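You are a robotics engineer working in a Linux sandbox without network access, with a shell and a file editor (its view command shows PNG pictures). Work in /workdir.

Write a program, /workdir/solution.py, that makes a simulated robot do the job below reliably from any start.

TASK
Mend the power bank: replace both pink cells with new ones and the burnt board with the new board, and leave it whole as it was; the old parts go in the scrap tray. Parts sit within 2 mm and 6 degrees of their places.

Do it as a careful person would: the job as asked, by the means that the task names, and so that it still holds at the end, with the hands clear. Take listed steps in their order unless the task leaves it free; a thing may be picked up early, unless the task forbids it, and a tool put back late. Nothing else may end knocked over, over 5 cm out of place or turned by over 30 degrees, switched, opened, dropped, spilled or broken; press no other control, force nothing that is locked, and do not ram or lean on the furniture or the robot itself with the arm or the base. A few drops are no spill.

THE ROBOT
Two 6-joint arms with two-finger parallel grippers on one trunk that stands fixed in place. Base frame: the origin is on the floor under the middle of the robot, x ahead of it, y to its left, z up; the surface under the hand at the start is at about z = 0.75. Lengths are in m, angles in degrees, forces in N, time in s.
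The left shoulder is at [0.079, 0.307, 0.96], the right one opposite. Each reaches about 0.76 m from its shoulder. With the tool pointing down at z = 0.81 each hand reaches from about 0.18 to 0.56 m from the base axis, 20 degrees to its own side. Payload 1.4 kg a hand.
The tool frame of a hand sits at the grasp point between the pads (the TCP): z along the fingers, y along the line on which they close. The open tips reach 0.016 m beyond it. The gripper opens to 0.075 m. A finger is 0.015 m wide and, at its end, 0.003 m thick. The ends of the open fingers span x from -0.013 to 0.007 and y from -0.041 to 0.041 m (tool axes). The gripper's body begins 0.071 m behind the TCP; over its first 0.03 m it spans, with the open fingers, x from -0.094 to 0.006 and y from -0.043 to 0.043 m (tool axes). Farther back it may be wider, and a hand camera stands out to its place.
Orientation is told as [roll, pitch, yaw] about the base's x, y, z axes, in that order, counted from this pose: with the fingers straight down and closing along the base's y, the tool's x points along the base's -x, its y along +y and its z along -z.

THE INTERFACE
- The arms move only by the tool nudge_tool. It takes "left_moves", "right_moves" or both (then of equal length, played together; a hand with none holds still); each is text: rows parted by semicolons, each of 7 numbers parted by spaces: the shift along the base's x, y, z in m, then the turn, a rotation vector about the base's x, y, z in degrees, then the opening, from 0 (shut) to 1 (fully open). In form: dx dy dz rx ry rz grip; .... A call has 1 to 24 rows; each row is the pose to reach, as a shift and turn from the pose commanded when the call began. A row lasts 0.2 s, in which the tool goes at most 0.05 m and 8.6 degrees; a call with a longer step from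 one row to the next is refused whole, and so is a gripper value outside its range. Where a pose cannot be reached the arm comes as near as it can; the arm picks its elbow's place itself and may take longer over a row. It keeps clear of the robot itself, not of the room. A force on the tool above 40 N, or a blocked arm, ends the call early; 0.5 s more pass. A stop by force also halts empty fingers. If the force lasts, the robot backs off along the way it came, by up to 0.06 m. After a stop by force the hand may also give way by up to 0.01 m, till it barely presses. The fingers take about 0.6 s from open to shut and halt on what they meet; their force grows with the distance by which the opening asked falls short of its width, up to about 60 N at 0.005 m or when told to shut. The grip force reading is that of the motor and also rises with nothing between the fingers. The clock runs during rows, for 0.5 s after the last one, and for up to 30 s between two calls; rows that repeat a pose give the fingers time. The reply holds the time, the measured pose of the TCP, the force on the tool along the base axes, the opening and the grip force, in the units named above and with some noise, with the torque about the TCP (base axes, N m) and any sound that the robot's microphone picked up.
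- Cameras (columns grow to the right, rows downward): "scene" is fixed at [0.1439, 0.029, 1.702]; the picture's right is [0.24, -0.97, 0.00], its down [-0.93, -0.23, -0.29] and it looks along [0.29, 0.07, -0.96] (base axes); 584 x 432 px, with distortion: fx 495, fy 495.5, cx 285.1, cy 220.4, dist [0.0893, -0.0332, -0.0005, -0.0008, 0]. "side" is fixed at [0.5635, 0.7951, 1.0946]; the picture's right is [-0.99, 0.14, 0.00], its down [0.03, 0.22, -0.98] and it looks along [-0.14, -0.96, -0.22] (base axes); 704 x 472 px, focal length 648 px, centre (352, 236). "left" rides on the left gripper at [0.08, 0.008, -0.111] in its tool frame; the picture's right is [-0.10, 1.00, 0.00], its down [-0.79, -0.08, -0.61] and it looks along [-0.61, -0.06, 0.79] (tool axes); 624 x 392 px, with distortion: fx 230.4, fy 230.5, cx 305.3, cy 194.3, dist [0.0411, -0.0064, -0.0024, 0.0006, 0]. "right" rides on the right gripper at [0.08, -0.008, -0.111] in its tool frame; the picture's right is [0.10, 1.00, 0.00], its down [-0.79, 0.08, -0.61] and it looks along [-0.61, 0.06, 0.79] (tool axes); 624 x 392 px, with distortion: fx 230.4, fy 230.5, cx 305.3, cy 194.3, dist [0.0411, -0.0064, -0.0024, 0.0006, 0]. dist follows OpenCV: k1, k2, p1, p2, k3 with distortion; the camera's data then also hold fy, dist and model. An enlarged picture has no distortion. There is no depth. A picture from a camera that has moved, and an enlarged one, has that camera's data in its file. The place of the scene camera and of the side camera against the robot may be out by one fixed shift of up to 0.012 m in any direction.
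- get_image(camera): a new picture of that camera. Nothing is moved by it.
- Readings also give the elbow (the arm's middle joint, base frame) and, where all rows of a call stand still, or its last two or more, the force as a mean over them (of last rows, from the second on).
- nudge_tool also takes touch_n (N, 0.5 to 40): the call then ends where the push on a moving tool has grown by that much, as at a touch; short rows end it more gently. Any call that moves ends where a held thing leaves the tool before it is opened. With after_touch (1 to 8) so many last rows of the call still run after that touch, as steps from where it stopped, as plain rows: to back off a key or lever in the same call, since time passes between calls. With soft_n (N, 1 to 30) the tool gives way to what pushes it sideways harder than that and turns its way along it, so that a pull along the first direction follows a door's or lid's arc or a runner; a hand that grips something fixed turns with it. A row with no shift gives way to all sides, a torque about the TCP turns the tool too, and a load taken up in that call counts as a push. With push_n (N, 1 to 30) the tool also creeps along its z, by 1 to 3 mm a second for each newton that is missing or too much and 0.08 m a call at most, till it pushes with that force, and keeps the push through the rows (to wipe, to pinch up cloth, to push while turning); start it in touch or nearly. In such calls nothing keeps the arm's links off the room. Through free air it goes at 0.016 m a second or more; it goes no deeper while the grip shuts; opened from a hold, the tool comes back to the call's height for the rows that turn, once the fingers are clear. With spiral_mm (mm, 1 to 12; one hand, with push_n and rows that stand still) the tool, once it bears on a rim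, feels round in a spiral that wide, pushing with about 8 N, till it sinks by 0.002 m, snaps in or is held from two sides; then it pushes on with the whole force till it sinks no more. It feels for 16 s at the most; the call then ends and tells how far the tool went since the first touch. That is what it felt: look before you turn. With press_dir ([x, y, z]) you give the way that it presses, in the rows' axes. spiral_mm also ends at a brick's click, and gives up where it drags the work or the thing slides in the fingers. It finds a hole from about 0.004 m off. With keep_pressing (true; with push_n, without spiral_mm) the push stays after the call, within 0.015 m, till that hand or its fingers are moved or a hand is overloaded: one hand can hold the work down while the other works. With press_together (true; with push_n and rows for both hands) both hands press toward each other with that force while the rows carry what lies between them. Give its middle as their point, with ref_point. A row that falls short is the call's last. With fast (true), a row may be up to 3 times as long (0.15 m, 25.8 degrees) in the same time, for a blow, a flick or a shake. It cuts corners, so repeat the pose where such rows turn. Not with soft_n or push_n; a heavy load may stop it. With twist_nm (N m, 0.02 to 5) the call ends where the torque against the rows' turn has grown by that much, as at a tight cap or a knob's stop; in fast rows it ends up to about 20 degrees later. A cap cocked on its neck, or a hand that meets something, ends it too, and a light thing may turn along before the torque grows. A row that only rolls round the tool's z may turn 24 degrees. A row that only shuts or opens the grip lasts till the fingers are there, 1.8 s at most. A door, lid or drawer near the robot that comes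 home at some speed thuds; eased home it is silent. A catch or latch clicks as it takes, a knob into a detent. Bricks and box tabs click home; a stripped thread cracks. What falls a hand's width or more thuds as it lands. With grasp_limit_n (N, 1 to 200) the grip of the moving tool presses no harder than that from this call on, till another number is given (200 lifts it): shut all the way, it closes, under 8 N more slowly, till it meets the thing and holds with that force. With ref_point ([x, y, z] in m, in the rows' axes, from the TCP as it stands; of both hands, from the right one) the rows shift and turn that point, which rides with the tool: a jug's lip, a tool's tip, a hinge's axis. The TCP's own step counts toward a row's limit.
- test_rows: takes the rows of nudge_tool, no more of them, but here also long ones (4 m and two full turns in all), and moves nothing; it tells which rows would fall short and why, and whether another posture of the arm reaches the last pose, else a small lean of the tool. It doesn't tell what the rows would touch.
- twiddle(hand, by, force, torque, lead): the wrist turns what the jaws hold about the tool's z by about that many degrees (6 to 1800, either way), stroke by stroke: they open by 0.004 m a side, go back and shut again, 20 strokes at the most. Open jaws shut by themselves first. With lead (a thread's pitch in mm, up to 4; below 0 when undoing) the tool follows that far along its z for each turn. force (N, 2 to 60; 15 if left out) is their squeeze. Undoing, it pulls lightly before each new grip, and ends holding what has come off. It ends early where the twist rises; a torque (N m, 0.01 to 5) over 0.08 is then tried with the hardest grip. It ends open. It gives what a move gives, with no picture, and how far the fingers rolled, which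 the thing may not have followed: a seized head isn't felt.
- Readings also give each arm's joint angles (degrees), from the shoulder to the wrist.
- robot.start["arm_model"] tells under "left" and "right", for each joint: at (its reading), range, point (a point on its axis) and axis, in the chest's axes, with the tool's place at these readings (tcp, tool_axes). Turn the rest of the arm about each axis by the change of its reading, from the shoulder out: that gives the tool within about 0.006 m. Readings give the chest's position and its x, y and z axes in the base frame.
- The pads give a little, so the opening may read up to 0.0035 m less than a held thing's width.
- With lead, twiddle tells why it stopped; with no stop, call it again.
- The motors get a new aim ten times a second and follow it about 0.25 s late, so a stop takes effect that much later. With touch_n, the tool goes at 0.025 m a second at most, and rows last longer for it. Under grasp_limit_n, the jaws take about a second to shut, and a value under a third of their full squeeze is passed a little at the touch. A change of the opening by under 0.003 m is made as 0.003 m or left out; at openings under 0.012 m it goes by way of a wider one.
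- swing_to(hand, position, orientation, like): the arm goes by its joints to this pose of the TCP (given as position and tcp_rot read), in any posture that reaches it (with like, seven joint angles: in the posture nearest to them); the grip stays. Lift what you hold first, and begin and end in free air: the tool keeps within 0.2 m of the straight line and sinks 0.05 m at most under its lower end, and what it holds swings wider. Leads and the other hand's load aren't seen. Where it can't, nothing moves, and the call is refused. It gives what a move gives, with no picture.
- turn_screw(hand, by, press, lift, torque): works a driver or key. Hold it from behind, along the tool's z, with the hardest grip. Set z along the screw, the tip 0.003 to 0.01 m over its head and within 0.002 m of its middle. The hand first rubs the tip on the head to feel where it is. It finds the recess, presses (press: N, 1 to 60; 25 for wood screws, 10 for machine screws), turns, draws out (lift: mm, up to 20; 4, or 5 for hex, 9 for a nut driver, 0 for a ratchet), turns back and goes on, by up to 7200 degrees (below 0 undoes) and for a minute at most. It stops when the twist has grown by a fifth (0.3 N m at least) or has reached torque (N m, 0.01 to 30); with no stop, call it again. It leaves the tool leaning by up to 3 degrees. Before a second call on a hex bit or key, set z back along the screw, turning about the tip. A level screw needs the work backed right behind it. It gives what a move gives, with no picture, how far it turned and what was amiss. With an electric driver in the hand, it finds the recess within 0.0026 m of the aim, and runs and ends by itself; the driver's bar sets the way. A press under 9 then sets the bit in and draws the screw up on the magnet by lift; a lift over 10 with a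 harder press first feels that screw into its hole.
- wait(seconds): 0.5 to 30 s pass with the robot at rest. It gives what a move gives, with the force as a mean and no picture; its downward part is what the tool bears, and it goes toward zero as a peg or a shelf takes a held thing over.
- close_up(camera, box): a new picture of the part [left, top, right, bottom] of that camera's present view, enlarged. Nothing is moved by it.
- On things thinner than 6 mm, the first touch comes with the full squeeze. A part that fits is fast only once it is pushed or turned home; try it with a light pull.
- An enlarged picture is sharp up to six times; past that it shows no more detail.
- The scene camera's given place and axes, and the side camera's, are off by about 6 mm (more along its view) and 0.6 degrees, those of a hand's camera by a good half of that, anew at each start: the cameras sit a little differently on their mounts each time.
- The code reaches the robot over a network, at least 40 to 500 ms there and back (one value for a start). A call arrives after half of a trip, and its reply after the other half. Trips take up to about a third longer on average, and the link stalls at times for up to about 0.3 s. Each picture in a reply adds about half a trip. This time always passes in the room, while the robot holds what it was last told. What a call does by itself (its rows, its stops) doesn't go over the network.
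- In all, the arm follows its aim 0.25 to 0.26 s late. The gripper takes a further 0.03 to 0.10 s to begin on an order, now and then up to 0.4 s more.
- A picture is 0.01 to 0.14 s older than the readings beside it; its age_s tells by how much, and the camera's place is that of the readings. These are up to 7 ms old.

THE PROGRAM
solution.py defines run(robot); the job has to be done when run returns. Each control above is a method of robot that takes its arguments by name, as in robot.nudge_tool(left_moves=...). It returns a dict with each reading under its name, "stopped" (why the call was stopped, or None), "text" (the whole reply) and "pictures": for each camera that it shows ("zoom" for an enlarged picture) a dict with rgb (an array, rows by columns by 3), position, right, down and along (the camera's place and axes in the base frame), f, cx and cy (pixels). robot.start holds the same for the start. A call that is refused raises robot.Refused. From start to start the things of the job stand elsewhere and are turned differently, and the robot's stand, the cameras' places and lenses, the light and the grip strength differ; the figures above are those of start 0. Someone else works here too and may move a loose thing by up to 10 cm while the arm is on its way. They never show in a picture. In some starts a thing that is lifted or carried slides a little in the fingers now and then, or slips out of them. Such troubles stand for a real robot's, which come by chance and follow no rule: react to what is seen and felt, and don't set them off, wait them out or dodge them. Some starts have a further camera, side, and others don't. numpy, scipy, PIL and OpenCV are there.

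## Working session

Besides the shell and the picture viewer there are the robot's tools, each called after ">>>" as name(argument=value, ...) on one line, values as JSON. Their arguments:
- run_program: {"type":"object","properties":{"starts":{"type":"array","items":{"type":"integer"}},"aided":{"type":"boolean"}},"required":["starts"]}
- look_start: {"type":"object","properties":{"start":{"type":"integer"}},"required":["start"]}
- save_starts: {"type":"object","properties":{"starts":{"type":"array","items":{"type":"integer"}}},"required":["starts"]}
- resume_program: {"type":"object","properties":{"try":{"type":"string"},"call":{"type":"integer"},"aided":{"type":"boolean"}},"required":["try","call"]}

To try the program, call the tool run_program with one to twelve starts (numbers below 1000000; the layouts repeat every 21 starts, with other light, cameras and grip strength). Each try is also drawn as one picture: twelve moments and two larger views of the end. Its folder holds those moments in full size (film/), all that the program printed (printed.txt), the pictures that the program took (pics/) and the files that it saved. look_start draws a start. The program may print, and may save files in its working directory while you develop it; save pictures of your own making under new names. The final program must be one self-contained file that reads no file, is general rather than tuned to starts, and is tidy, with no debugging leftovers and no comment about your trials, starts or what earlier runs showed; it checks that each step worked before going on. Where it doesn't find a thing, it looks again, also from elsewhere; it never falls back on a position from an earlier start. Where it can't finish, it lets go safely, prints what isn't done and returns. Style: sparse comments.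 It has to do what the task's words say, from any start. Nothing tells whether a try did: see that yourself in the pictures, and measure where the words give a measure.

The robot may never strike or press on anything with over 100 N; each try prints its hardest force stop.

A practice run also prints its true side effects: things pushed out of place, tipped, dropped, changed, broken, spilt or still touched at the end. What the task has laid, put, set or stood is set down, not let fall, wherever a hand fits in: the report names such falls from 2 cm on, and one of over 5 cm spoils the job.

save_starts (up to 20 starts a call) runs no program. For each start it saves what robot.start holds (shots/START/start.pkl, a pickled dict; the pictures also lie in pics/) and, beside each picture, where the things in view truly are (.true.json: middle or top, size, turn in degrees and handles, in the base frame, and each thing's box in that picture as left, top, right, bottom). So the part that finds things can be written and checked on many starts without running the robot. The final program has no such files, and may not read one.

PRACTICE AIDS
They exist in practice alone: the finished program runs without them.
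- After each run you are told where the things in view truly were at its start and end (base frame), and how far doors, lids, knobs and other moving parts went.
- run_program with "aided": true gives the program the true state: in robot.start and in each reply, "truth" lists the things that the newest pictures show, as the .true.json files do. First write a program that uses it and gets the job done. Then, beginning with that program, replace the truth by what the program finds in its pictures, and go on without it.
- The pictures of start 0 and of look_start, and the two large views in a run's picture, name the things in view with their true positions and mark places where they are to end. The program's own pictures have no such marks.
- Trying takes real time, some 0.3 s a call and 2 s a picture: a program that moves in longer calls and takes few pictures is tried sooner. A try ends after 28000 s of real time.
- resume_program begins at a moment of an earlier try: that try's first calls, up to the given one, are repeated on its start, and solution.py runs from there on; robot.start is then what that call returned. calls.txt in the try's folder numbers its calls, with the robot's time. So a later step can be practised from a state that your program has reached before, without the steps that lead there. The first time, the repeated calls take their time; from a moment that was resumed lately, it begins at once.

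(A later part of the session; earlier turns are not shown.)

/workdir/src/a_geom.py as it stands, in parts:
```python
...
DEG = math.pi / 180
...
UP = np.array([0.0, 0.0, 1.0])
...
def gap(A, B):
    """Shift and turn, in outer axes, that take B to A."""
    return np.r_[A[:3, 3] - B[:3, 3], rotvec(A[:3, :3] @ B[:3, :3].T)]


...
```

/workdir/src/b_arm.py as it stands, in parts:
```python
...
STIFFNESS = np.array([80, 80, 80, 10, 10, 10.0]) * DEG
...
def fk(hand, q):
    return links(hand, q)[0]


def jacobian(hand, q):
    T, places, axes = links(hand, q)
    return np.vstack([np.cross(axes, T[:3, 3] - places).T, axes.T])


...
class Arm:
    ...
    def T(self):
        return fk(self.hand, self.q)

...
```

```bash
cd /workdir && grep -v "^    f[0-9]\|^    wait" runs/032_start9/log.txt | cut -c1-170
```

```text
PULL_OUT c35 lid [left cost 2.6 A tilt -25 roll 0 mat [500. -40.] -75]
HOLD_CASE c35 right 
  way right cost 0.0 top 365
  down [ 0. 1.2 1.2 0.4 0. -0. ] q [ 13. 40. 103. 25. 54. 19.] F [ 0.8 1.5 -2.5]
  press 25  -> [-1.3 -3.1 -5.8 -0.9 0.4 0. ]
  way left cost 0.0 top 364
  down [ 0.6 -0.4 0.2 -0.2 -0.1 -0. ] q [ 40. 51. 76. 39. 70. -50.] F [ 0.3 -0.2 -1. ]
  grip 0 -> 57.2
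  >> c78 nudge_tool  heard: pop
SET_DOWN c82 lid  
  way right cost 0.0 top 373
  way left cost 0.0 top 83
  down [-0.1 0.4 -0.8 -0. 0. 0.1] q [ 34. 67. 50. 43. 80. -22.] F [ 1.5 -1.3 -4.4]
  press 4 z -0.8 -> z -1.5
  press 2 z -1.5 -> z -0.0
  grip 67 -> 67.3
PULL_OUT c97 cell clip [left cost 1.0 A tilt -25 roll 0 mat [340. -60.] -15]
HOLD_CASE c97 right 
  way left cost 0.7 top 374
  way right cost 0.0 top 363
  down [ 0.7 3. 0.6 1. -0.1 0.3] q [ 9. 42. 106. 19. 44. 17.] F [ 0.5 0.8 -2. ]
  press 25  -> [-0. -3.5 -5.8 -1.1 -0.1 -0.3]
  way left cost 0.0 top 365
  down [-0.6 -1.1 -0.8 -0.2 0. -0. ] q [ 41. 53. 73. 40. 71. -49.] F [0.3 0.2 0. ]
  grip 0 -> 50.0
  >> c135 nudge_tool  heard: pop
SET_DOWN c144 cell clip  
  way right cost 0.0 top 373
  way left cost 0.0 top 82
  down [ 1. 0.7 0.6 -0.1 -0.3 0.3] q [ 52. 39. 101. 22. 105. 36.] F [ 0.9 -0.8 -3.8]
  press 4 z 0.6 -> z 0.4
  press 2 z 0.4 -> z 0.6
  grip 60 -> 60.1
PULL_OUT c159 pink cell [left cost 1.6 A tilt -35 roll 0 last [ 382. -227.] -61]
HOLD_CASE c159 right 
  way left cost 0.0 top 373
  way right cost 0.0 top 360
  down [-0.3 1.6 0.1 0.7 0.3 0.1] q [ 13. 40. 104. 24. 54. 20.] F [ 0.6 1.2 -2.5]
  press 25  -> [-0.7 -2.7 -5.1 -0.8 -0. 0. ]
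  way left cost 0.0 top 367
  down [ 0.1 0.1 0.8 -0. -0.2 0. ] q [ 36. 51. 80. 30. 61. -51.] F [ 0.3 -0.2 -1.1]
  grip 0 -> 16.9
  >> c217 nudge_tool  heard: pop
SET_DOWN c222 pink cell  scrap tray
  way right cost 0.0 top 373
  way left cost 0.0 top 85
  down [ 4.1 1.5 3.5 0.3 -1.1 0. ] q [ 55. 66. 54. 27. 79. -16.] F [ 0.4 -0.7 -1.9]
  press 4 z 16.8 -> z 15.7
  press 2 z 15.7 -> z 16.2
  grip 27 -> 27.0
PICK_UP c240 new cell [right cost 11.7 A tilt -18 roll 0 mat [ 500. -140.] -45]
  way left cost 0.0 top 373
  way right cost 0.0 top 365
  down [ 0.8 0.1 1.1 0. -0.2 -0.2] q [ 18. 59. 63. 40. 84. -13.] F [ 0.3 0.1 -0.9]
  grip 0 -> 16.9
SET_DOWN c272 new cell  
  way right cost 0.0 top 83
  down [-0.1 -0. 1.9 -0.1 0. 0.1] q [ 23. 50. 79. 42. 105. 67.] F [ 1.2 0.4 -4. ]
  press 4 z 10.9 -> z 10.8
  press 2 z 10.8 -> z 11.5
  grip 27 -> 26.6
PICK_UP c291 new cell [left cost 1.7 A tilt -35 roll 0 last [430. -61.] -94]
  way right cost 0.0 top 372
  way left cost 0.0 top 367
  down [-0.1 -0. 0.4 -0.2 -0. -0.1] q [43. 68. 50. 29. 90. -1.] F [ 0.5 -0.3 -0.9]
  grip 0 -> 16.9
PUT_IN c315 new cell left cell
  way left cost 0.0 top 85
  down [ 3.1 3.3 4.6 0.8 -1.1 -0.1] q [ 36. 51. 81. 29. 61. -51.] F [ 0.5 -1.2 -3.6]
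  press 6 [ 3.3 3.5 4.9 0.8 -1.1 -0.1] -> [ 2.7 3. 2.6 0.9 -0.9 -0. ]
  >> c336 nudge_tool  heard: snap
  press 12 [ 2.7 3. 2.6 0.9 -0.9 -0. ] -> [ 1.8 1.7 -2.6 0.9 -0.4 -0. ]
  press 2 [ 1.8 1.7 -2.6 0.9 -0.4 -0. ] -> [ 3.4 2.1 -0.9 0.8 -0.8 -0.2]
  grip 27 -> 27.0
   TRUE [-1. -0.  0.] yaw 0 tilt 2
PULL_OUT c350 pink cell [left cost 4.1 A tilt -40 roll 0 last [ 426. -231.] -62]
HOLD_CASE c350 right 
  way left cost 0.0 top 372
  way right cost 0.0 top 361
  down [ 1.6 1.2 -0.2 0.7 -0.3 -0. ] q [ 13. 41. 103. 25. 54. 20.] F [ 0.1 1.9 -3.4]
  press 25  -> [-0.4 -3.6 -5. -0.9 0.2 -0.2]
  way left cost 0.0 top 363
  down [ 0.4 0.8 -0.3 -0.1 -0. 0.1] q [ 37. 46. 94. 18. 58. -48.] F [ 0.4 -1. -1.4]
  grip 0 -> 16.9
  >> c391 nudge_tool  heard: pop
SET_DOWN c401 pink cell  scrap tray
  way right cost 0.0 top 373
  way left cost 0.0 top 84
  down [ 3.8 0.5 3.3 0.1 -1. 0.1] q [53. 68. 52. 20. 86. -5.] F [ 1.1 -1.5 -2.8]
  press 4 z 16.5 -> z 15.6
  press 2 z 15.6 -> z 15.7
  grip 27 -> 26.6
PICK_UP c417 new cell [left cost 0.0 A tilt -18 roll 0 last [400. -61.] -94]
  way left cost 0.0 top 85
  down [ 0.3 0.9 0.6 0.1 -0.2 0. ] q [ 36. 24. 127. 29. 72. -80.] F [-0.1 -0.3 -1.2]
  grip 0 -> 16.9
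PUT_IN c445 new cell right cell
  way left cost 0.0 top 87
  down [ 0.8 0.3 4.4 0.2 -0.2 -0.1] q [ 44. 54. 70. 46. 77. -48.] F [ 0.7 -1. -4.7]
  press 6 [ 0.9 0.4 4.4 0.2 -0.2 -0.1] -> [ 0.8 -0.3 3.2 0.1 0. -0.1]
  >> c468 nudge_tool  heard: snap
  press 12 [ 0.8 -0.3 3.2 0.1 0. -0.1] -> [-0.1 -1.1 -2.3 -0.1 0.2 -0.1]
  press 2 [-0.1 -1.1 -2.3 -0.1 0.2 -0.1] -> [ 1.3 -0.5 -1.1 0.1 0.1 -0.1]
  grip 27 -> 26.6
   TRUE [-1. -0.  0.] yaw -1 tilt 158
PULL_OUT c480 burnt board [left cost 19.4 A tilt -40 roll 0 last [ 428. -222.] -77]
HOLD_CASE c480 right 
  way left cost 0.0 top 373
  way right cost 0.0 top 360
  down [-0.1 0.6 -0.2 0.5 0. 0.1] q [ 13. 40. 103. 25. 55. 20.] F [ 0.4 1.4 -2.5]
  press 25  -> [-0.6 -2.9 -5.2 -1.1 0.3 -0.1]
  way left cost 0.0 top 363
  down [-0.3 -0.3 0. -0.1 0.1 -0.1] q [ 31. 44. 95. 22. 56. -56.] F [-0.1 0.1 0.4]
  grip 0 -> 42.5
  >> c517 nudge_tool  heard: pop
SET_DOWN c523 burnt board  scrap tray
  way right cost 0.0 top 373
  way left cost 0.0 top 82
  down [11.9 3.4 17.9 0.9 -3.2 -0.3] q [ 51. 72. 41. 28. 74. -19.] F [ 1.3 -2.4 -9.4]
  press 4 z 22.4 -> z 23.7
  press 2 z 23.7 -> z 23.9
  grip 52 -> 52.2
PICK_UP c539 new board [left cost 0.0 A tilt -18 roll 0 last [421. -11.] -94]
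  way left cost 0.0 top 98
  down [-1. -0.7 -0. -0.1 0.1 0.1] q [ 27. 42. 92. 34. 78. -42.] F [ 0.1 -0.1 -0.2]
  grip 0 -> 42.5
PUT_IN c562 new board board
  way left cost 0.0 top 86
  down [-0.6 -0. 1.2 0. 0.2 -0. ] q [ 38. 51. 76. 44. 76. -53.] F [ 0.3 -0.2 -1.3]
  press 6 [-0.6 0. 1.2 0. 0.2 -0. ] -> [-0.2 -0.8 0.6 0. 0.3 -0.1]
  press 12 [-0.2 -0.8 0.6 0. 0.3 -0.1] -> [-0.5 -1.2 0.1 0. 0.3 -0.1]
  >> c579 nudge_tool  heard: snap
  press 18 [-0.5 -1.2 0.1 0. 0.3 -0.1] -> [-1.3 -2. -1.4 -0.2 0.4 -0.2]
  press 2 [-1.3 -2. -1.4 -0.2 0.4 -0.2] -> [ 0.2 -0.9 0.4 0. -0.1 -0.1]
  grip 52 -> 52.6
   TRUE [-1.  0.  0.] yaw -1 tilt 0
PICK_UP c591 cell clip [left cost 0.0 A tilt -18 roll 0 last [416. -62.] -94]
  way left cost 0.0 top 84
  down [ 0.6 -0.1 -0.9 -0.2 0. 0.1] q [ 50. 43. 93. 32. 101. 35.] F [0.1 0.1 0. ]
  grip 0 -> 50.0
PUT_IN c607 cell clip clip
  way left cost 0.0 top 92
  down [-0.2 -0.3 1.2 0.1 -0.1 -0. ] q [ 43. 57. 63. 50. 77. -49.] F [-0. 0.1 0.4]
  press 6 [-0.2 -0.2 1.2 0.1 -0.1 -0. ] -> [-0.1 -0.6 0.2 0.2 -0.1 -0.1]
  press 12 [-0.1 -0.6 0.2 0.2 -0.1 -0.1] -> [-0.4 -1. -0.4 0.1 0. -0.2]
  >> c629 nudge_tool  heard: snap
  press 18 [-0.4 -1. -0.4 0.1 0. -0.2] -> [-0.7 -2. -2. 0.1 0.1 -0.3]
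  press 2 [-0.7 -2. -2. 0.1 0.1 -0.3] -> [ 1.6 -1. 0.5 0.4 -0.4 -0.3]
  grip 60 -> 60.1
   TRUE [0. 0. 0.] yaw -1 tilt 0
PICK_UP c636 lid [left cost 0.4 A tilt -25 roll 0 last [419. -50.] -94]
  way left cost 0.0 top 82
  down [ 0.5 1.2 0.8 -0.1 -0.3 0.1] q [ 34. 68. 47. 45. 80. -23.] F [ 0.6 -0.4 -2. ]
  grip 0 -> 57.2
PUT_IN c663 lid lid
  way left cost 0.0 top 89
  down [-0.2 0.1 0. 0.1 -0.1 0. ] q [ 40. 52. 76. 39. 71. -51.] F [ 0.2 -0. -0.3]
  press 6 [-0.1 0.1 0. 0.1 -0.1 0. ] -> [-0.9 -0.4 -0.8 -0.2 -0.2 0. ]
  press 12 [-0.9 -0.4 -0.8 -0.2 -0.2 0. ] -> [-1.5 -0.9 -1.4 -0.2 0.1 -0. ]
  >> c687 nudge_tool  heard: snap
  press 18 [-1.5 -0.9 -1.4 -0.2 0.1 -0. ] -> [-1.5 -2.2 -3.2 -0.3 0.4 -0.1]
  press 2 [-1.5 -2.2 -3.2 -0.3 0.4 -0.1] -> [ 0.2 -0.8 -1.2 -0.3 -0.1 -0.1]
  grip 67 -> 67.3
   TRUE [-0. -0.  1.] yaw 0 tilt 0
  way left cost 0.0 top 373
AT lid lid [418. -49. 759.] -94 err [ 2.4 -10.2] -2
AT cell clip clip [417. -63. 760.] -94
AT pink cell  [ 385. -236. 766.] -77
AT pink cell  [ 429. -237. 766.] -62
AT burnt board  [ 435. -236. 774.] -77 err [-11.5 -15. ] -11
AT power bank  [417. -63. 750.] -94 err [ 1.4 -10. ] -2
AT scrap tray  [ 405. -233. 750.] 88 err [-6.8 -8.3] 179
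AT new cell left cell [433. -64. 763.] -94 err [ 1.4 -11.4] -2
AT new cell right cell [401. -62. 763.] -94 err [ 2.4 -10.1] -1
AT new board board [421. -13. 759.] -94 err [ 3.1 -10.8] -1
BOTTLE [ 628. -404. 750.]
```

View /workdir/runs/032_start9/film.png

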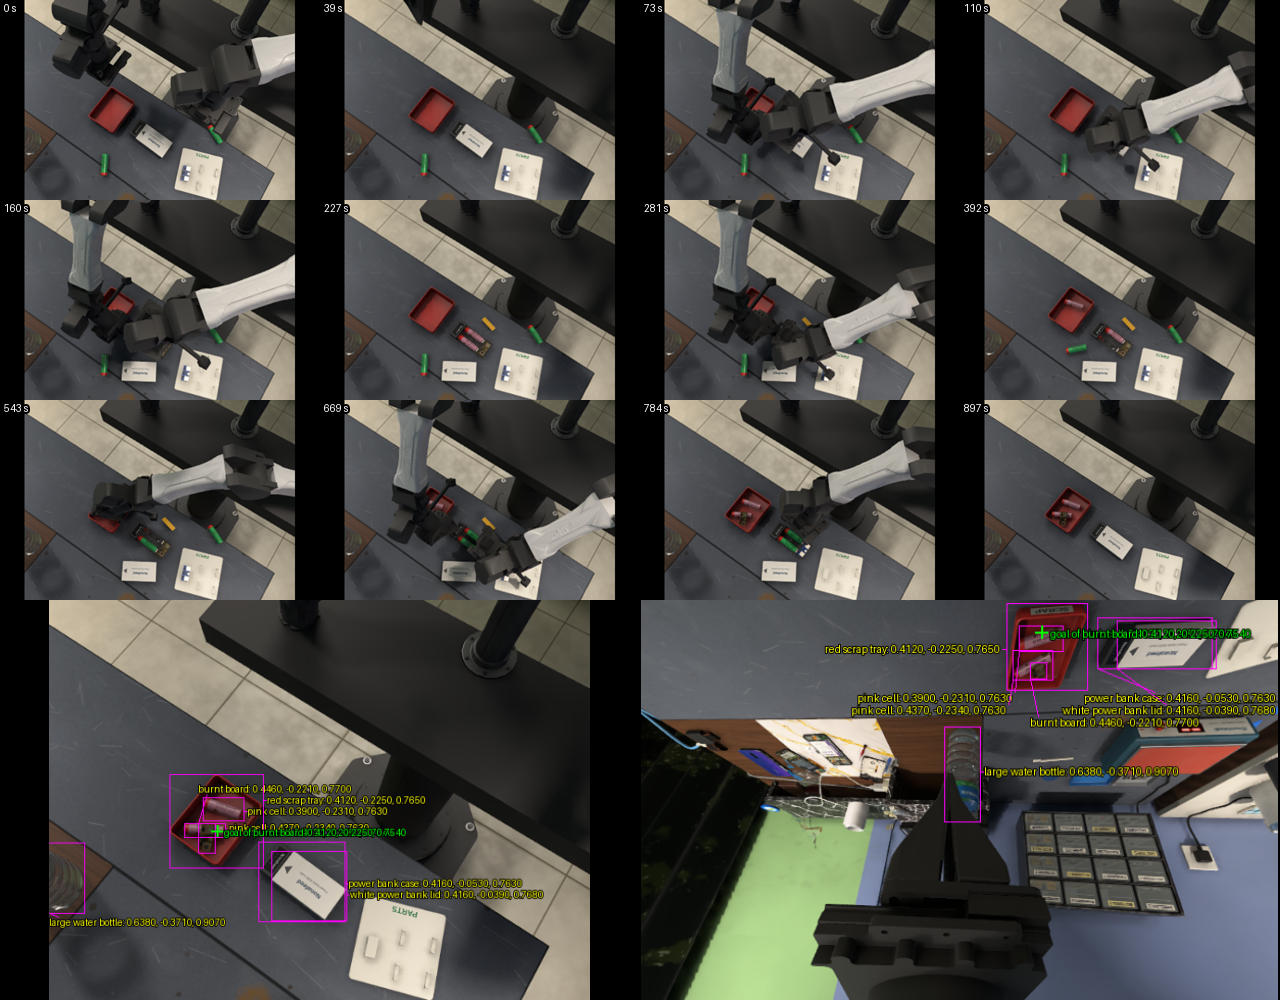

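```bash
cd /workdir && du -sh runs/032_start9 runs && df -h . | tail -1 && mkdir -p snap && cp -r src snap/032 && grep "^    f[0-9]" runs/032_start9/log.txt | awk '{m=0; for(i=1;i<=NF;i++) if($i ~ /^-?[01]\.[0-9][0-9]$/){m=$i;break}; if(m<0.62) print}' | cut -c1-100 | tail -n +8
```

```text
200M	runs/032_start9
1.2G	runs
/dev/vda        252G  3.0G   79G   4% /
    f52 l held:pink cell 0.54 41 [ 0.4 0.3 0.9 -0.2 -0.1 -0.4]
    f53 l held:pink cell 0.57 44 [ 1.2 -3.4 0.5 1.2 0.3 -0.8]
    f86 l held:pink cell 0.54 40 [-0.3 0.6 0.1 -0.3 -0.1 -0.2]
    f87 l held:pink cell 0.54 42 [-0.4 0.9 0.2 -0.2 -0.1 -0.2]
    f112 l held:burnt board 0.57 73 [ 0.3 -0.2 -0.5 -0.3 0.2 -1. ]
    f113 l held:burnt board 0.39 54 [-0.3 0.9 -0.6 1.3 0.3 -1.5]
    f114 l held:burnt board 0.40 55 [-0.3 1.5 -0.5 1.6 0.2 -1. ]
    f116 l held:burnt board 0.54 70 [ 0.2 0.1 -0.7 0.6 0.1 -0.7]
    f117 l held:burnt board 0.56 70 [ 0.2 0.1 -0.6 0.8 0.1 -0.6]
    f137 l held:cell clip 0.51 54 [ 1.3 -0.6 -0.3 -0.9 -0.5 0.2]
    f138 l held:cell clip 0.48 49 [ 2.8 -1. 2.9 -4.7 -14.4 0.1]
```

>>> run_program(starts=[0,1,3,4,5,6], aided=true)

```text
start 0: the program ran to its end; ended at 422 s after 313 calls; force stops 0; side effects: none; picture: runs/033_start0/film.png
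truly, at the start (base frame, m): power bank case middle [0.455, -0.157, 0.763], turned -107.0 degrees; new board middle [0.521, 0.118, 0.766], turned -146.0 degrees; new green cell middle [0.629, 0.052, 0.759], turned 116.0 degrees; new green cell middle [0.519, -0.003, 0.759], turned 127.0 degrees; white power bank lid middle [0.46, -0.144, 0.768], turned -107.0 degrees; burnt board middle [0.471, -0.108, 0.763], turned -107.0 degrees; scrap tray top [0.368, -0.04, 0.754], turned -66.0 degrees; large water bottle middle [0.366, -0.395, 0.907], turned -95.0 degrees; red scrap tray middle [0.368, -0.04, 0.765], turned -66.0 degrees; clear swing hood middle [0.474, -0.575, 0.943], turned to -0.0 degrees (shut 0.0, open 72.0); white glue spreader middle [0.629, -0.29, 0.753], turned -127.0 degrees; blue swing-hood box middle [0.482, -0.583, 0.912], turned -135.0 degrees; tall black gift box lid middle [0.563, -0.543, 0.946], turned -135.0 degrees; tall black gift box middle [0.563, -0.543, 0.92], turned -135.0 degrees; warmer switch middle [0.637, -0.051, 0.783], slid to -0.0 (shut 0.0, open 0.016); white spares tray middle [0.547, 0.15, 0.756], turned -146.0 degrees
truly, at the end (base frame, m): power bank case middle [0.454, -0.161, 0.763], turned 109.0 degrees; new board middle [0.521, 0.118, 0.766], turned -146.0 degrees; new green cell middle [0.629, 0.052, 0.759], turned 116.0 degrees; new green cell middle [0.519, -0.003, 0.759], turned 127.0 degrees; white power bank lid middle [0.459, -0.174, 0.768], turned 109.0 degrees; pink cell middle [0.439, -0.166, 0.763], turned 109.0 degrees; pink cell middle [0.469, -0.155, 0.763], turned 109.0 degrees; burnt board middle [0.471, -0.209, 0.763], turned 109.0 degrees; scrap tray top [0.368, -0.04, 0.754], turned -66.0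 degrees; blue bottle cap middle [0.366, -0.395, 1.061], turned -95.0 degrees; large water bottle middle [0.366, -0.395, 0.907], turned -95.0 degrees; clear swing hood middle [0.474, -0.575, 0.943], turned to -0.0 degrees (shut 0.0, open 72.0); blue swing-hood box middle [0.482, -0.583, 0.912], turned -135.0 degrees; tall black gift box lid middle [0.563, -0.543, 0.946], turned -135.0 degrees; white lotion bottle cap middle [0.482, -0.68, 1.048], turned -108.0 degrees; steel wristwatch middle [0.35, -0.685, 0.899], turned -107.0 degrees
truly, parts that move: clear swing hood turns from 0 (shut) to 72 (open) degrees: -0 at the start, -0 to -0 on the way, -0 at the end; warmer switch slides from 0 (shut) to 16 (open) mm: -0 at the start, -0 to -0 on the way, -0 at the end
Trouble: the left arm was stopped: stopped in row 18 (left hand): the arm was blocked; the commanded pose is now the measured one
Trouble: the left arm was stopped: stopped in row 18 (left hand): the arm was blocked; the commanded pose is now the measured one
Trouble: the left arm was stopped: stopped in row 18 (left hand): the arm was blocked; the commanded pose is now the measured one
Trouble: the left arm was stopped: stopped in row 18 (left hand): the arm was blocked; the commanded pose is now the measured one
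Trouble: the left arm was stopped: stopped in row 18 (left hand): the arm was blocked; the commanded pose is now the measured one
Trouble: the left arm was stopped: stopped in row 18 (left hand): the arm was blocked; the commanded pose is now the measured one
Trouble: the left arm was stopped: stopped in row 18 (left hand): the arm was blocked; the commanded pose is now the measured one
Trouble: the left arm was stopped: stopped in row 18 (left hand): the arm was blocked; the commanded pose is now the measured one
Trouble: the left arm was stopped: stopped in row 18 (left hand): the arm was blocked; the commanded pose is now the measured one
Trouble: the left arm was stopped: stopped in row 18 (left hand): the arm was blocked; the commanded pose is now the measured one
Trouble: the left arm was stopped: stopped in row 18 (left hand): the arm was blocked; the commanded pose is now the measured one
Trouble: the left arm was stopped: stopped in row 18 (left hand): the arm was blocked; the commanded pose is now the measured one
calls 313 pics 86 real 275 cpu 32

start 1: the program ran to its end; ended at 449 s after 327 calls; force stops 0; side effects: none; picture: runs/033_start1/film.png
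truly, at the start (base frame, m): power bank case middle [0.493, 0.057, 0.763], turned -110.0 degrees; new board middle [0.467, 0.175, 0.766], turned -90.0 degrees; new green cell middle [0.404, -0.022, 0.759], turned -117.0 degrees; new green cell middle [0.518, 0.341, 0.759], turned -25.0 degrees; white power bank lid middle [0.498, 0.07, 0.768], turned -110.0 degrees; burnt board middle [0.511, 0.105, 0.763], turned -110.0 degrees; scrap tray top [0.517, -0.083, 0.754], turned 92.0 degrees; white spares tray middle [0.455, 0.215, 0.756], turned -90.0 degrees; red scrap tray middle [0.517, -0.083, 0.765], turned 92.0 degrees; warmer switch middle [0.637, 0.164, 0.783], slid to -0.0 (shut 0.0, open 0.016)
truly, at the end (base frame, m): power bank case middle [0.507, 0.078, 0.763], turned -108.0 degrees; new board middle [0.467, 0.175, 0.766], turned -90.0 degrees; new green cell middle [0.404, -0.022, 0.759], turned -117.0 degrees; new green cell middle [0.518, 0.341, 0.759], turned -25.0 degrees; white power bank lid middle [0.511, 0.092, 0.768], turned -108.0 degrees; pink cell middle [0.522, 0.073, 0.763], turned -108.0 degrees; pink cell middle [0.491, 0.083, 0.763], turned -108.0 degrees; burnt board middle [0.522, 0.127, 0.763], turned -108.0 degrees; scrap tray top [0.517, -0.083, 0.754], turned 92.0 degrees; white spares tray middle [0.455, 0.215, 0.756], turned -90.0 degrees; blue bottle cap middle [0.688, -0.271, 1.061], turned -50.0 degrees
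truly, parts that move: warmer switch slides from 0 (shut) to 16 (open) mm: -0 at the start, -0 to -0 on the way, -0 at the end
Trouble: the right arm was stopped: stopped in row 15 (right hand): the arm was blocked (hand on something outside); the commanded pose is now the measured one
Trouble: the right arm was stopped: stopped in row 15 (right hand): the arm was blocked (hand on something outside); the commanded pose is now the measured one
Trouble: the right arm was stopped: stopped in row 15 (right hand): the arm was blocked (hand on something outside); the commanded pose is now the measured one
Trouble: the right arm was stopped: stopped in row 15 (right hand): the arm was blocked (hand on something outside); the commanded pose is now the measured one
Trouble: the right arm was stopped: stopped in row 15 (right hand): the arm was blocked (hand on something outside); the commanded pose is now the measured one
Trouble: the right arm was stopped: stopped in row 15 (right hand): the arm was blocked (hand on something outside); the commanded pose is now the measured one
Trouble: the right arm was stopped: stopped in row 16 (right hand): the arm was blocked (hand on something outside); the commanded pose is now the measured one
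Trouble: the right arm was stopped: stopped in row 15 (right hand): the arm was blocked (hand on something outside); the commanded pose is now the measured one
Trouble: the right arm was stopped: stopped in row 15 (right hand): the arm was blocked (hand on something outside); the commanded pose is now the measured one
Trouble: the right arm was stopped: stopped in row 16 (right hand): the arm was blocked (hand on something outside); the commanded pose is now the measured one
Trouble: the right arm was stopped: stopped in row 16 (right hand): the arm was blocked (hand on something outside); the commanded pose is now the measured one
Trouble: the right arm was stopped: stopped in row 16 (right hand): the arm was blocked (hand on something outside); the commanded pose is now the measured one
calls 327 pics 101 real 256 cpu 28

start 3: the program ran to its end; ended at 277 s after 197 calls; force stops 0; side effects: none; picture: runs/033_start3/film.png
truly, at the start (base frame, m): power bank case middle [0.305, 0.038, 0.763], turned -100.0 degrees; new board middle [0.377, 0.202, 0.766], turned -112.0 degrees; new green cell middle [0.367, 0.317, 0.763], turned 39.0 degrees; new green cell middle [0.452, 0.077, 0.759], turned -78.0 degrees; white power bank lid middle [0.308, 0.051, 0.768], turned -100.0 degrees; burnt board middle [0.314, 0.088, 0.763], turned -100.0 degrees; scrap tray top [0.305, -0.115, 0.754], turned -90.0 degrees; white spares tray middle [0.381, 0.244, 0.756], turned -112.0 degrees; red scrap tray middle [0.305, -0.115, 0.765], turned -90.0 degrees; warmer switch middle [0.487, 0.164, 0.783], slid to -0.0 (shut 0.0, open 0.016); screen warmer middle [0.57, 0.23, 0.785], turned -90.0 degrees; blue opening pick middle [0.488, 0.385, 0.75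], turned -81.0 degrees; blue opening pick middle [0.529, 0.386, 0.75], turned -100.0 degrees; clear beaker middle [0.495, 0.505, 0.853], turned -90.0 degrees; blue bottle cap middle [0.538, -0.271, 1.061], turned -50.0 degrees; large water bottle middle [0.538, -0.271, 0.907], turned -50.0 degrees
truly, at the end (base frame, m): power bank case middle [0.314, 0.064, 0.763], turned -99.0 degrees; new board middle [0.377, 0.202, 0.766], turned -112.0 degrees; new green cell middle [0.367, 0.317, 0.763], turned 39.0 degrees; new green cell middle [0.452, 0.077, 0.759], turned -78.0 degrees; white power bank lid middle [0.316, 0.078, 0.768], turned -99.0 degrees; pink cell middle [0.33, 0.061, 0.763], turned -99.0 degrees; pink cell middle [0.298, 0.066, 0.763], turned -99.0 degrees; burnt board middle [0.321, 0.114, 0.763], turned -99.0 degrees; scrap tray top [0.305, -0.115, 0.754], turned -90.0 degrees; blue bottle cap middle [0.538, -0.271, 1.061], turned -50.0 degrees; large water bottle middle [0.538, -0.271, 0.907], turned -50.0 degrees; clear beaker middle [0.495, 0.505, 0.853], turned -90.0 degrees; white spares tray middle [0.381, 0.244, 0.756], turned -112.0 degrees; red scrap tray middle [0.305, -0.115, 0.765], turned -90.0 degrees; antistatic brush middle [0.418, 0.599, 0.804], turned -86.0 degrees; blue opening pick middle [0.488, 0.385, 0.75], turned -81.0 degrees
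truly, parts that move: warmer switch slides from 0 (shut) to 16 (open) mm: -0 at the start, -0 to -0 on the way, -0 at the end
Trouble: the right arm was stopped: out of reach
Trouble: the right arm was stopped: out of reach
Trouble: the right arm was stopped: out of reach
Trouble: the right arm was stopped: out of reach
Trouble: the right arm was stopped: out of reach
Trouble: the right arm was stopped: out of reach
Trouble: the right arm was stopped: out of reach
Trouble: the right arm was stopped: out of reach
Trouble: the right arm was stopped: out of reach
Trouble: the right arm was stopped: out of reach
Trouble: the right arm was stopped: out of reach
Trouble: the right arm was stopped: out of reach
calls 197 pics 47 real 193 cpu 30

start 4: the program ran to its end; ended at 1462 s after 1057 calls; force stops 0; side effects: none; picture: runs/033_start4/film.png
truly, at the start (base frame, m): power bank case middle [0.473, -0.01, 0.763], turned -79.0 degrees; new board middle [0.477, 0.146, 0.766], turned -85.0 degrees; new green cell middle [0.387, 0.316, 0.759], turned 132.0 degrees; new green cell middle [0.401, 0.153, 0.763], turned 162.0 degrees; white power bank lid middle [0.47, 0.004, 0.768], turned -79.0 degrees; burnt board middle [0.464, 0.04, 0.763], turned -79.0 degrees; scrap tray top [0.612, -0.086, 0.754], turned -46.0 degrees; white spares tray middle [0.462, 0.185, 0.756], turned -85.0 degrees; warmer switch middle [0.637, 0.114, 0.783], slid to -0.0 (shut 0.0, open 0.016); red scrap tray middle [0.612, -0.086, 0.765], turned -46.0 degrees
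truly, at the end (base frame, m): power bank case middle [0.469, -0.007, 0.763], turned -82.0 degrees; new board middle [0.461, 0.044, 0.763], turned -82.0 degrees; new green cell middle [0.452, -0.009, 0.763], turned -82.0 degrees; new green cell middle [0.485, -0.004, 0.763], turned -82.0 degrees; white power bank lid middle [0.467, 0.007, 0.768], turned -81.0 degrees; pink cell middle [0.607, -0.078, 0.763], turned 12.0 degrees; pink cell middle [0.629, -0.101, 0.763], turned 27.0 degrees; burnt board middle [0.699, 0.005, 0.754], turned 38.0 degrees; scrap tray top [0.615, -0.083, 0.754], turned -48.0 degrees; blue bottle cap middle [0.688, -0.321, 1.061], turned -50.0 degrees; white spares tray middle [0.462, 0.185, 0.756], turned -85.0 degrees
truly, parts that move: warmer switch slides from 0 (shut) to 16 (open) mm: -0 at the start, -0 to -0 on the way, -0 at the end
calls 1057 pics 315 real 1019 cpu 62

start 5: the program ran to its end; ended at 400 s after 274 calls; force stops 0; side effects: none; picture: runs/033_start5/film.png
truly, at the start (base frame, m): power bank case middle [0.444, -0.125, 0.763], turned 178.0 degrees; new board middle [0.527, 0.183, 0.766], turned -131.0 degrees; new green cell middle [0.582, 0.08, 0.759], turned 164.0 degrees; new green cell middle [0.632, 0.134, 0.759], turned -23.0 degrees; white power bank lid middle [0.458, -0.125, 0.768], turned 178.0 degrees; burnt board middle [0.494, -0.127, 0.763], turned 178.0 degrees; scrap tray top [0.392, 0.08, 0.754], turned -154.0 degrees; blue bottle cap middle [0.366, -0.325, 1.061], turned -95.0 degrees; large water bottle middle [0.366, -0.325, 0.907], turned -95.0 degrees; clear swing hood middle [0.473, -0.505, 0.943], turned to -0.0 degrees (shut 0.0, open 72.0);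 blue swing-hood box middle [0.482, -0.512, 0.912], turned -135.0 degrees; tall black gift box lid middle [0.563, -0.472, 0.946], turned -135.0 degrees; tall black gift box middle [0.563, -0.472, 0.92], turned -135.0 degrees; red scrap tray middle [0.392, 0.08, 0.765], turned -154.0 degrees; white glue spreader middle [0.629, -0.22, 0.753], turned -127.0 degrees; white spares tray middle [0.544, 0.221, 0.756], turned -131.0 degrees
truly, at the end (base frame, m): power bank case middle [0.469, -0.113, 0.763], turned 117.0 degrees; new board middle [0.527, 0.183, 0.766], turned -131.0 degrees; new green cell middle [0.582, 0.08, 0.759], turned 164.0 degrees; new green cell middle [0.632, 0.134, 0.759], turned -23.0 degrees; white power bank lid middle [0.476, -0.125, 0.768], turned 117.0 degrees; pink cell middle [0.455, -0.12, 0.763], turned 117.0 degrees; pink cell middle [0.484, -0.105, 0.763], turned 117.0 degrees; burnt board middle [0.493, -0.158, 0.763], turned 117.0 degrees; scrap tray top [0.392, 0.08, 0.754], turned -154.0 degrees; blue bottle cap middle [0.366, -0.325, 1.061], turned -95.0 degrees; large water bottle middle [0.366, -0.325, 0.907], turned -95.0 degrees; clear swing hood middle [0.473, -0.505, 0.943], turned to -0.0 degrees (shut 0.0, open 72.0); white lotion bottle cap middle [0.482, -0.609, 1.048], turned -108.0 degrees; blue swing-hood box middle [0.482, -0.512, 0.912], turned -135.0 degrees; steel wristwatch middle [0.35, -0.615, 0.899], turned -107.0 degrees; tall black gift box lid middle [0.563, -0.472, 0.946], turned -135.0 degrees
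truly, parts that move: clear swing hood turns from 0 (shut) to 72 (open) degrees: -0 at the start, -0 to -0 on the way, -0 at the end; watch bracelet end turns from 0 (shut) to 100 (open) degrees: -0 at the start, -0 to -0 on the way, -0 at the end; warmer switch slides from 0 (shut) to 16 (open) mm: -0 at the start, -0 to -0 on the way, -0 at the end
Trouble: the left arm was stopped: stopped in row 17 (left hand): the arm was blocked; the commanded pose is now the measured one
Trouble: the left arm was stopped: stopped in row 17 (left hand): the arm was blocked; the commanded pose is now the measured one
Trouble: the left arm was stopped: stopped in row 17 (left hand): the arm was blocked; the commanded pose is now the measured one
Trouble: the left arm was stopped: stopped in row 17 (left hand): the arm was blocked; the commanded pose is now the measured one
Trouble: the left arm was stopped: stopped in row 17 (left hand): the arm was blocked; the commanded pose is now the measured one
Trouble: the left arm was stopped: stopped in row 17 (left hand): the arm was blocked; the commanded pose is now the measured one
Trouble: the left arm was stopped: stopped in row 17 (left hand): the arm was blocked; the commanded pose is now the measured one
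Trouble: the left arm was stopped: stopped in row 17 (left hand): the arm was blocked; the commanded pose is now the measured one
Trouble: the left arm was stopped: stopped in row 17 (left hand): the arm was blocked; the commanded pose is now the measured one
Trouble: the left arm was stopped: stopped in row 17 (left hand): the arm was blocked; the commanded pose is now the measured one
Trouble: the left arm was stopped: stopped in row 17 (left hand): the arm was blocked; the commanded pose is now the measured one
Trouble: the left arm was stopped: stopped in row 17 (left hand): the arm was blocked; the commanded pose is now the measured one
calls 274 pics 72 real 267 cpu 30

start 6: the program ran to its end; ended at 1096 s after 821 calls; force stops 0; side effects: none; picture: runs/033_start6/film.png
truly, at the start (base frame, m): power bank case middle [0.523, -0.149, 0.763], turned -100.0 degrees; new board middle [0.62, 0.11, 0.766], turned -144.0 degrees; new green cell middle [0.469, 0.116, 0.759], turned -133.0 degrees; new green cell middle [0.618, -0.069, 0.759], turned -55.0 degrees; white power bank lid middle [0.525, -0.135, 0.768], turned -100.0 degrees; burnt board middle [0.532, -0.098, 0.763], turned -100.0 degrees; scrap tray top [0.426, -0.041, 0.754], turned 126.0 degrees; blue bottle cap middle [0.436, -0.325, 1.061], turned -95.0 degrees; large water bottle middle [0.436, -0.325, 0.907], turned -95.0 degrees; red scrap tray middle [0.426, -0.041, 0.765], turned 126.0 degrees; clear swing hood middle [0.544, -0.505, 0.943], turned to -0.0 degrees (shut 0.0, open 72.0); blue swing-hood box middle [0.552, -0.512, 0.912], turned -135.0 degrees
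truly, at the end (base frame, m): power bank case middle [0.322, -0.124, 0.763], turned -52.0 degrees; new board middle [0.62, 0.11, 0.766], turned -144.0 degrees; new green cell middle [0.469, 0.116, 0.759], turned -133.0 degrees; new green cell middle [0.618, -0.069, 0.759], turned -55.0 degrees; yellow cell clip middle [0.284, -0.23, 0.757], turned -61.0 degrees; white power bank lid middle [0.543, 0.052, 0.759], turned -60.0 degrees; pink cell middle [0.336, -0.113, 0.763], turned -50.0 degrees; pink cell middle [0.31, -0.134, 0.763], turned -52.0 degrees; burnt board middle [0.291, -0.084, 0.763], turned -52.0 degrees; scrap tray top [0.426, -0.041, 0.754], turned 126.0 degrees; blue bottle cap middle [0.436, -0.325, 1.061], turned -95.0 degrees; large water bottle middle [0.436, -0.325, 0.907], turned -95.0 degrees; clear swing hood middle [0.544, -0.505, 0.943], turned to -0.0 degrees (shut 0.0, open 72.0); steel wristwatch middle [0.42, -0.615, 0.899], turned -107.0 degrees; white lotion bottle cap middle [0.553, -0.609, 1.048], turned -108.0 degrees; blue swing-hood box middle [0.552, -0.512, 0.912], turned -135.0 degrees
truly, parts that move: clear swing hood turns from 0 (shut) to 72 (open) degrees: -0 at the start, -0 to -0 on the way, -0 at the end; watch bracelet end turns from 0 (shut) to 100 (open) degrees: -0 at the start, -0 to -0 on the way, -0 at the end; warmer switch slides from 0 (shut) to 16 (open) mm: -0 at the start, -0 to -0 on the way, -0 at the end
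Trouble: the pink cell did not come loose
Trouble: the pink cell did not come loose
Trouble: the pink cell did not come loose
Trouble: the pink cell did not come loose
Trouble: the pink cell did not come loose
Trouble: the pink cell did not come loose
Trouble: the pink cell did not come loose
Trouble: the pink cell did not come loose
Trouble: the pink cell did not come loose
Trouble: the pink cell did not come loose
Trouble: the pink cell did not come loose
Trouble: the pink cell did not come loose
calls 821 pics 199 real 810 cpu 70
```

```bash
cd /workdir && cat > lg <<'E'
#!/bin/sh
# lg run [from] [n] : log without fits
grep -v "^    f[0-9]\|^    wait" runs/$1/log.txt | tail -n +${2:-1} | head -${3:-40} | cut -c1-190
E
chmod +x lg; for s in 0 1 3 5; do echo "== $s"; ./lg 033_start$s 1 22; tail -1 runs/033_start$s/log.txt; done
```

```text
== 0
PICK_UP c40 power bank [right cost 0.0 B tilt -18 roll 0 last [ 445. -155.] 110]
  way right cost 0.0 top 357
  down [ 0.2 1.2 -0.3 0.3 -0.2 0.2] q [ 18. 39. 101. 28. 75. -53.] F [ 0.1 -0.1 -0.1]
  grip 0 -> 57.4
SET_DOWN c90 power bank  
  way right cost 0.0 top 78
  >> c98 nudge_tool  heard: pop
  down [ 0.2 0.2 0.4 -0. -0.2 0.3] q [ 23. 44. 92. 44. 108. 94.] F [ 0.9 0.3 -2.9]
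  press 4 [ 0. 0. -9.8 0. 0. 0. ] -> [ 0. 0. -9.8 0. 0. 0. ]
  press 2 [ 0. 0. -9.8 0. 0. 0. ] -> [ 0. 0. -9.8 0. 0. 0. ]
  >> c103 nudge_tool  heard: snap
  grip 67 -> 67.3
PULL_OUT c110 lid [right cost 0.9 A tilt -18 roll 0 mat [ 360. -200.] -75]
HOLD_CASE c110 left 
  way right cost 0.5 top 369
  way left cost 0.0 top 368
  down [-0.6 -2.4 -0. -1. -0.1 -0.3] q [36. 50. 96. -8. 64. 67.] F [-0.1 0.8 -0.2]
  >> c134 nudge_tool stopped in row 18 (left hand): the arm was blocked; the commanded pose is now the measured one stopped in row 18 (left hand): the arm was blocked; the commanded pose is 
  !! c135 the left arm was stopped: stopped in row 18 (left hand): the arm was blocked; the commanded pose is now the measured one
RECOVER c135
PULL_OUT c137 lid [right cost 0.9 A tilt -18 roll 0 mat [ 360. -200.] -75]
HOLD_CASE c137 left 
BOTTLE [ 364. -392. 750.]
== 1
PULL_OUT c49 lid [left cost 3.3 A tilt -25 roll 0 mat [580. 220.] -75]
HOLD_CASE c49 right 
  way right cost 0.0 top 367
  down [ 0.1 2.1 0.4 0.5 -0.1 0. ] q [26. 48. 90. 12. 66. 54.] F [ 0.6 1. -1.7]
  >> c71 nudge_tool stopped in row 15 (right hand): the arm was blocked (hand on something outside); the commanded pose is now the measured one stopped in row 15 (right hand): the arm was bl
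  !! c72 the right arm was stopped: stopped in row 15 (right hand): the arm was blocked (hand on something outside); the commanded pose is now the measured one
RECOVER c72
PULL_OUT c74 lid [left cost 3.3 A tilt -25 roll 0 mat [580. 240.] -75]
HOLD_CASE c74 right 
  way right cost 0.0 top 100
  down [ 0.6 1.7 -0.1 0.4 -0.1 0.4] q [26. 49. 88. 14. 66. 54.] F [ 1. 1.8 -2.3]
  >> c100 nudge_tool stopped in row 15 (right hand): the arm was blocked (hand on something outside); the commanded pose is now the measured one stopped in row 15 (right hand): the arm was b
  !! c101 the right arm was stopped: stopped in row 15 (right hand): the arm was blocked (hand on something outside); the commanded pose is now the measured one
RECOVER c101
PULL_OUT c103 lid [left cost 3.7 A tilt -25 roll 0 mat [ 400. -140.] -90]
HOLD_CASE c103 right 
  way right cost 0.0 top 100
  down [ 0.3 3.3 -0.1 0.6 0.1 0. ] q [26. 50. 88. 14. 66. 54.] F [ 0.7 1.2 -1.9]
  >> c129 nudge_tool stopped in row 15 (right hand): the arm was blocked (hand on something outside); the commanded pose is now the measured one stopped in row 15 (right hand): the arm was b
  !! c130 the right arm was stopped: stopped in row 15 (right hand): the arm was blocked (hand on something outside); the commanded pose is now the measured one
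RECOVER c130
PULL_OUT c132 lid [left cost 3.2 A tilt -25 roll 0 mat [580. 240.] -75]
BOTTLE [ 716. -248. 750.]
== 3
PULL_OUT c32 lid [left cost 2.1 A tilt -25 roll 0 mat [420. -40.] -30]
HOLD_CASE c32 right 
  way right cost 0.0 top 363
  down [-0.2 4.8 0.9 1.6 0.2 0.5] q [ 34. 27. 132. -6. 63. 53.] F [ 0.7 0.8 -3.4]
  >> c45 nudge_tool  right hand out of reach, approached as far as the arm can: row 7 (row 7: the arm would meet the robot's body; short by 0.012 m and 2.0 degrees)
  !! c46 the right arm was stopped: out of reach
RECOVER c46
PULL_OUT c48 lid [left cost 2.1 A tilt -25 roll 0 mat [420. -20.] -30]
HOLD_CASE c48 right 
  way right cost 0.0 top 100
  down [-0.3 4.5 1. 1.3 0. 0.4] q [ 35. 27. 131. -5. 64. 53.] F [ 0.5 0.9 -3. ]
  >> c58 nudge_tool  right hand out of reach, approached as far as the arm can: row 7 (row 7: the arm would meet the robot's body; short by 0.007 m and 2.0 degrees)
  !! c59 the right arm was stopped: out of reach
RECOVER c59
PULL_OUT c61 lid [left cost 2.0 A tilt -25 roll 0 mat [440. -40.] -30]
HOLD_CASE c61 right 
  way right cost 0.0 top 100
  down [ 0.5 5.4 1.3 1.7 -0.2 0.3] q [ 35. 28. 129. -5. 64. 53.] F [ 0.4 1. -2.9]
  >> c71 nudge_tool  right hand out of reach, approached as far as the arm can: row 8 (row 8: the arm would meet the robot's body; short by 0.004 m and 1.0 degrees)
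  !! c72 the right arm was stopped: out of reach
RECOVER c72
PULL_OUT c74 lid [left cost 1.4 A tilt -25 roll 0 mat [420. -20.] -15]
BOTTLE [ 548. -280. 750.]
== 5
PICK_UP c34 power bank [right cost 0.0 B tilt -18 roll 0 last [460. -95.] 120]
  way right cost 0.0 top 375
  down [-0.2 -0.5 -0.2 -0. 0.4 0.1] q [ 26. 39. 102. 24. 99. 26.] F [ 0.6 0.2 -1.6]
  grip 0 -> 57.5
SET_DOWN c54 power bank  
  way right cost 0.0 top 79
  down [ 0.5 0.2 -0.1 0.2 -0.1 -0. ] q [ 29. 50. 80. 50. 108. 89.] F [ 0.4 0.1 -0.6]
  press 4 [ 0. 0. -9.8 0. 0. 0. ] -> [ 0. 0. -9.8 0. 0. 0. ]
  press 2 [ 0. 0. -9.8 0. 0. 0. ] -> [ 0. 0. -9.8 0. 0. 0. ]
  grip 68 -> 67.3
PULL_OUT c73 lid [right cost 0.9 A tilt -18 roll 0 mat [ 380. -140.] 120]
HOLD_CASE c73 left 
  way right cost 0.0 top 392
  way left cost 0.0 top 362
  down [ 1.2 -4.3 0.6 -1.2 -0.6 -0. ] q [ 31. 45. 107. -13. 68. 69.] F [-0. -0. -0.9]
  >> c96 nudge_tool stopped in row 17 (left hand): the arm was blocked; the commanded pose is now the measured one stopped in row 17 (left hand): the arm was blocked; the commanded pose is n
  !! c97 the left arm was stopped: stopped in row 17 (left hand): the arm was blocked; the commanded pose is now the measured one
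RECOVER c97
PULL_OUT c99 lid [right cost 0.9 A tilt -18 roll 0 mat [ 380. -140.] -60]
HOLD_CASE c99 left 
  way left cost 0.0 top 98
  down [ 0.8 -3.5 0.8 -1. -0.2 -0.4] q [ 31. 45. 106. -12. 67. 69.] F [ 0.6 -1.3 -2. ]
BOTTLE [ 356. -320. 750.]
```

```bash
cd /workdir && cat r1.py | head -20; cat > t9.py <<'E'
from r1 import *
for h,q in (("right",[13,40,103,25,54,19]),("left",[36,50,96,-8,64,67]),("right",[26,48,90,12,66,54]),("right",[34,27,132,-6,63,53]),("left",[31,45,107,-13,68,69])):
    q=np.array(q,float); J=jacobian(h,q)[:3]; d=J.T@(-25*UP)/STIFFNESS
    print(h,q,d.round(1),(gap(fk(h,q+d),fk(h,q))*np.repeat([1e3,1/DEG],3)).round(0))
E
python3 t9.py; grep -A2 "^HOLD" runs/033_start4/log.txt | head -0; ./lg 033_start4 1 400 | grep -B1 "press 25" | head -12; ./lg 033_start6 1 400 | grep -B1 "press 25" | head -8; sed -n 71,72p runs/033_start1/calls.txt | cut -c1-1500
```

```text
from dev import *
G=load(); globals().update({k:G[k] for k in G if not k.startswith('__')})
def F(i,run='019_start9'):
    d=pickle.load(open(f'runs/{run}/f{i:04d}.pkl','rb')); d['v']=View(d['pic']); d['h']=[Solid(*s) for s in d['hid']]; return d
if __name__=='__main__':
    d=F(75); T75=d['T']; print(T75[:3,3],yaw_of(T75))
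    new=flat(T75[0,3]+.062,T75[1,3]+.007,.75,yaw_of(T75)-2)
    ims=[];out={}
    for i in range(75,87):
        d=F(i); T=T75 if i==75 else new
        r=fit(d['v'],CASE,T,spread(4,2,1,3),d['h'][:10],reach=.008,swing=4,rounds=WIDE); print(i,r.share,r.count,gap(r.T,T)*1e3)
        out[i]=r.T
        if i in(75,77,81,82,84,85): ims.append(ortho(G,d['v'],r.T,3,(-70,70),(-32,32),6,.6))
    pickle.dump(out,open('r1.pkl','wb'))
    mont(ims,2,'v/a.png')
right [ 13.  40. 103.  25.  54.  19.] [ 0.   6.6  3.5  0.1 15.3 -3.9] [-35. -49. -75. -17.   5.   2.]
left [36. 50. 96. -8. 64. 67.] [ 0.   9.2  5.6 17.9 11.6 -4.7] [ -90.  103. -138.   28.   18.    1.]
right [26. 48. 90. 12. 66. 54.] [ 0.   8.7  5.2 11.9 12.4 -3.9] [ -85.  -79. -113.  -23.   16.   -0.]
right [ 34.  27. 132.  -6.  63.  53.] [ 0.   6.   3.8 10.  13.6 -3.8] [-49. -77. -69. -22.   7.  -1.]
left [ 31.  45. 107. -13.  68.  69.] [ 0.   8.6  5.3 18.3 10.9 -4.5] [-101.   95. -124.   26.   20.    1.]
  down [-0.4 0.5 0.3 -0. -0. 0.1] q [18. 61. 63. 47. 55. 10.] F [ 0.4 1.1 -1.5]
  press 25  -> [-1.8 -3.2 -9.3 -0.9 0.3 0.1]
--
  down [-0.4 -0.4 -0.6 0.2 0.3 -0.1] q [15. 61. 68. 43. 45. 8.] F [ 0.6 0.9 -1.2]
  press 25  -> [-0.6 -2. -8.9 -0.9 -0. 0.2]
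--
  down [-0. 1.8 -0.5 0.1 -0.2 -0. ] q [15. 60. 70. 40. 45. 9.] F [ 0.2 -0.3 0. ]
  press 25  -> [-1.3 -2.9 -9.6 -0.9 0.4 0.1]
--
  down [ 0.9 0.7 -1.2 0.9 -0. -0.2] q [15. 60. 71. 39. 45. 10.] F [-0.1 -0. -0.8]
  press 25  -> [-2.1 -2.5 -9.6 -1. 0.3 0.2]
--
  down [-0. 0.4 -0.2 0.3 -0. -0.3] q [ 15. 43. 95. 54. 66. -28.] F [-0.3 0.4 -2.5]
  press 25  -> [ 1.5 -0.9 -3.2 -0.5 -0.6 0.4]
--
  down [-0.9 0.4 -1.2 0.1 0.5 0.1] q [ 15. 43. 94. 55. 66. -29.] F [-0.6 1.2 -3.8]
  press 25  -> [ 2.1 -1.6 -3. -0.3 -0.7 0.1]
--
  down [ 1.1 0.2 -1.2 0.1 -0.2 0. ] q [ 15. 43. 95. 54. 66. -28.] F [-0.5 0.4 -3. ]
  press 25  -> [ 1.5 -0.1 -3.1 -0.5 -0.5 0.3]
71 97.1 s nudge_tool
72 98.0 s swing_to
```

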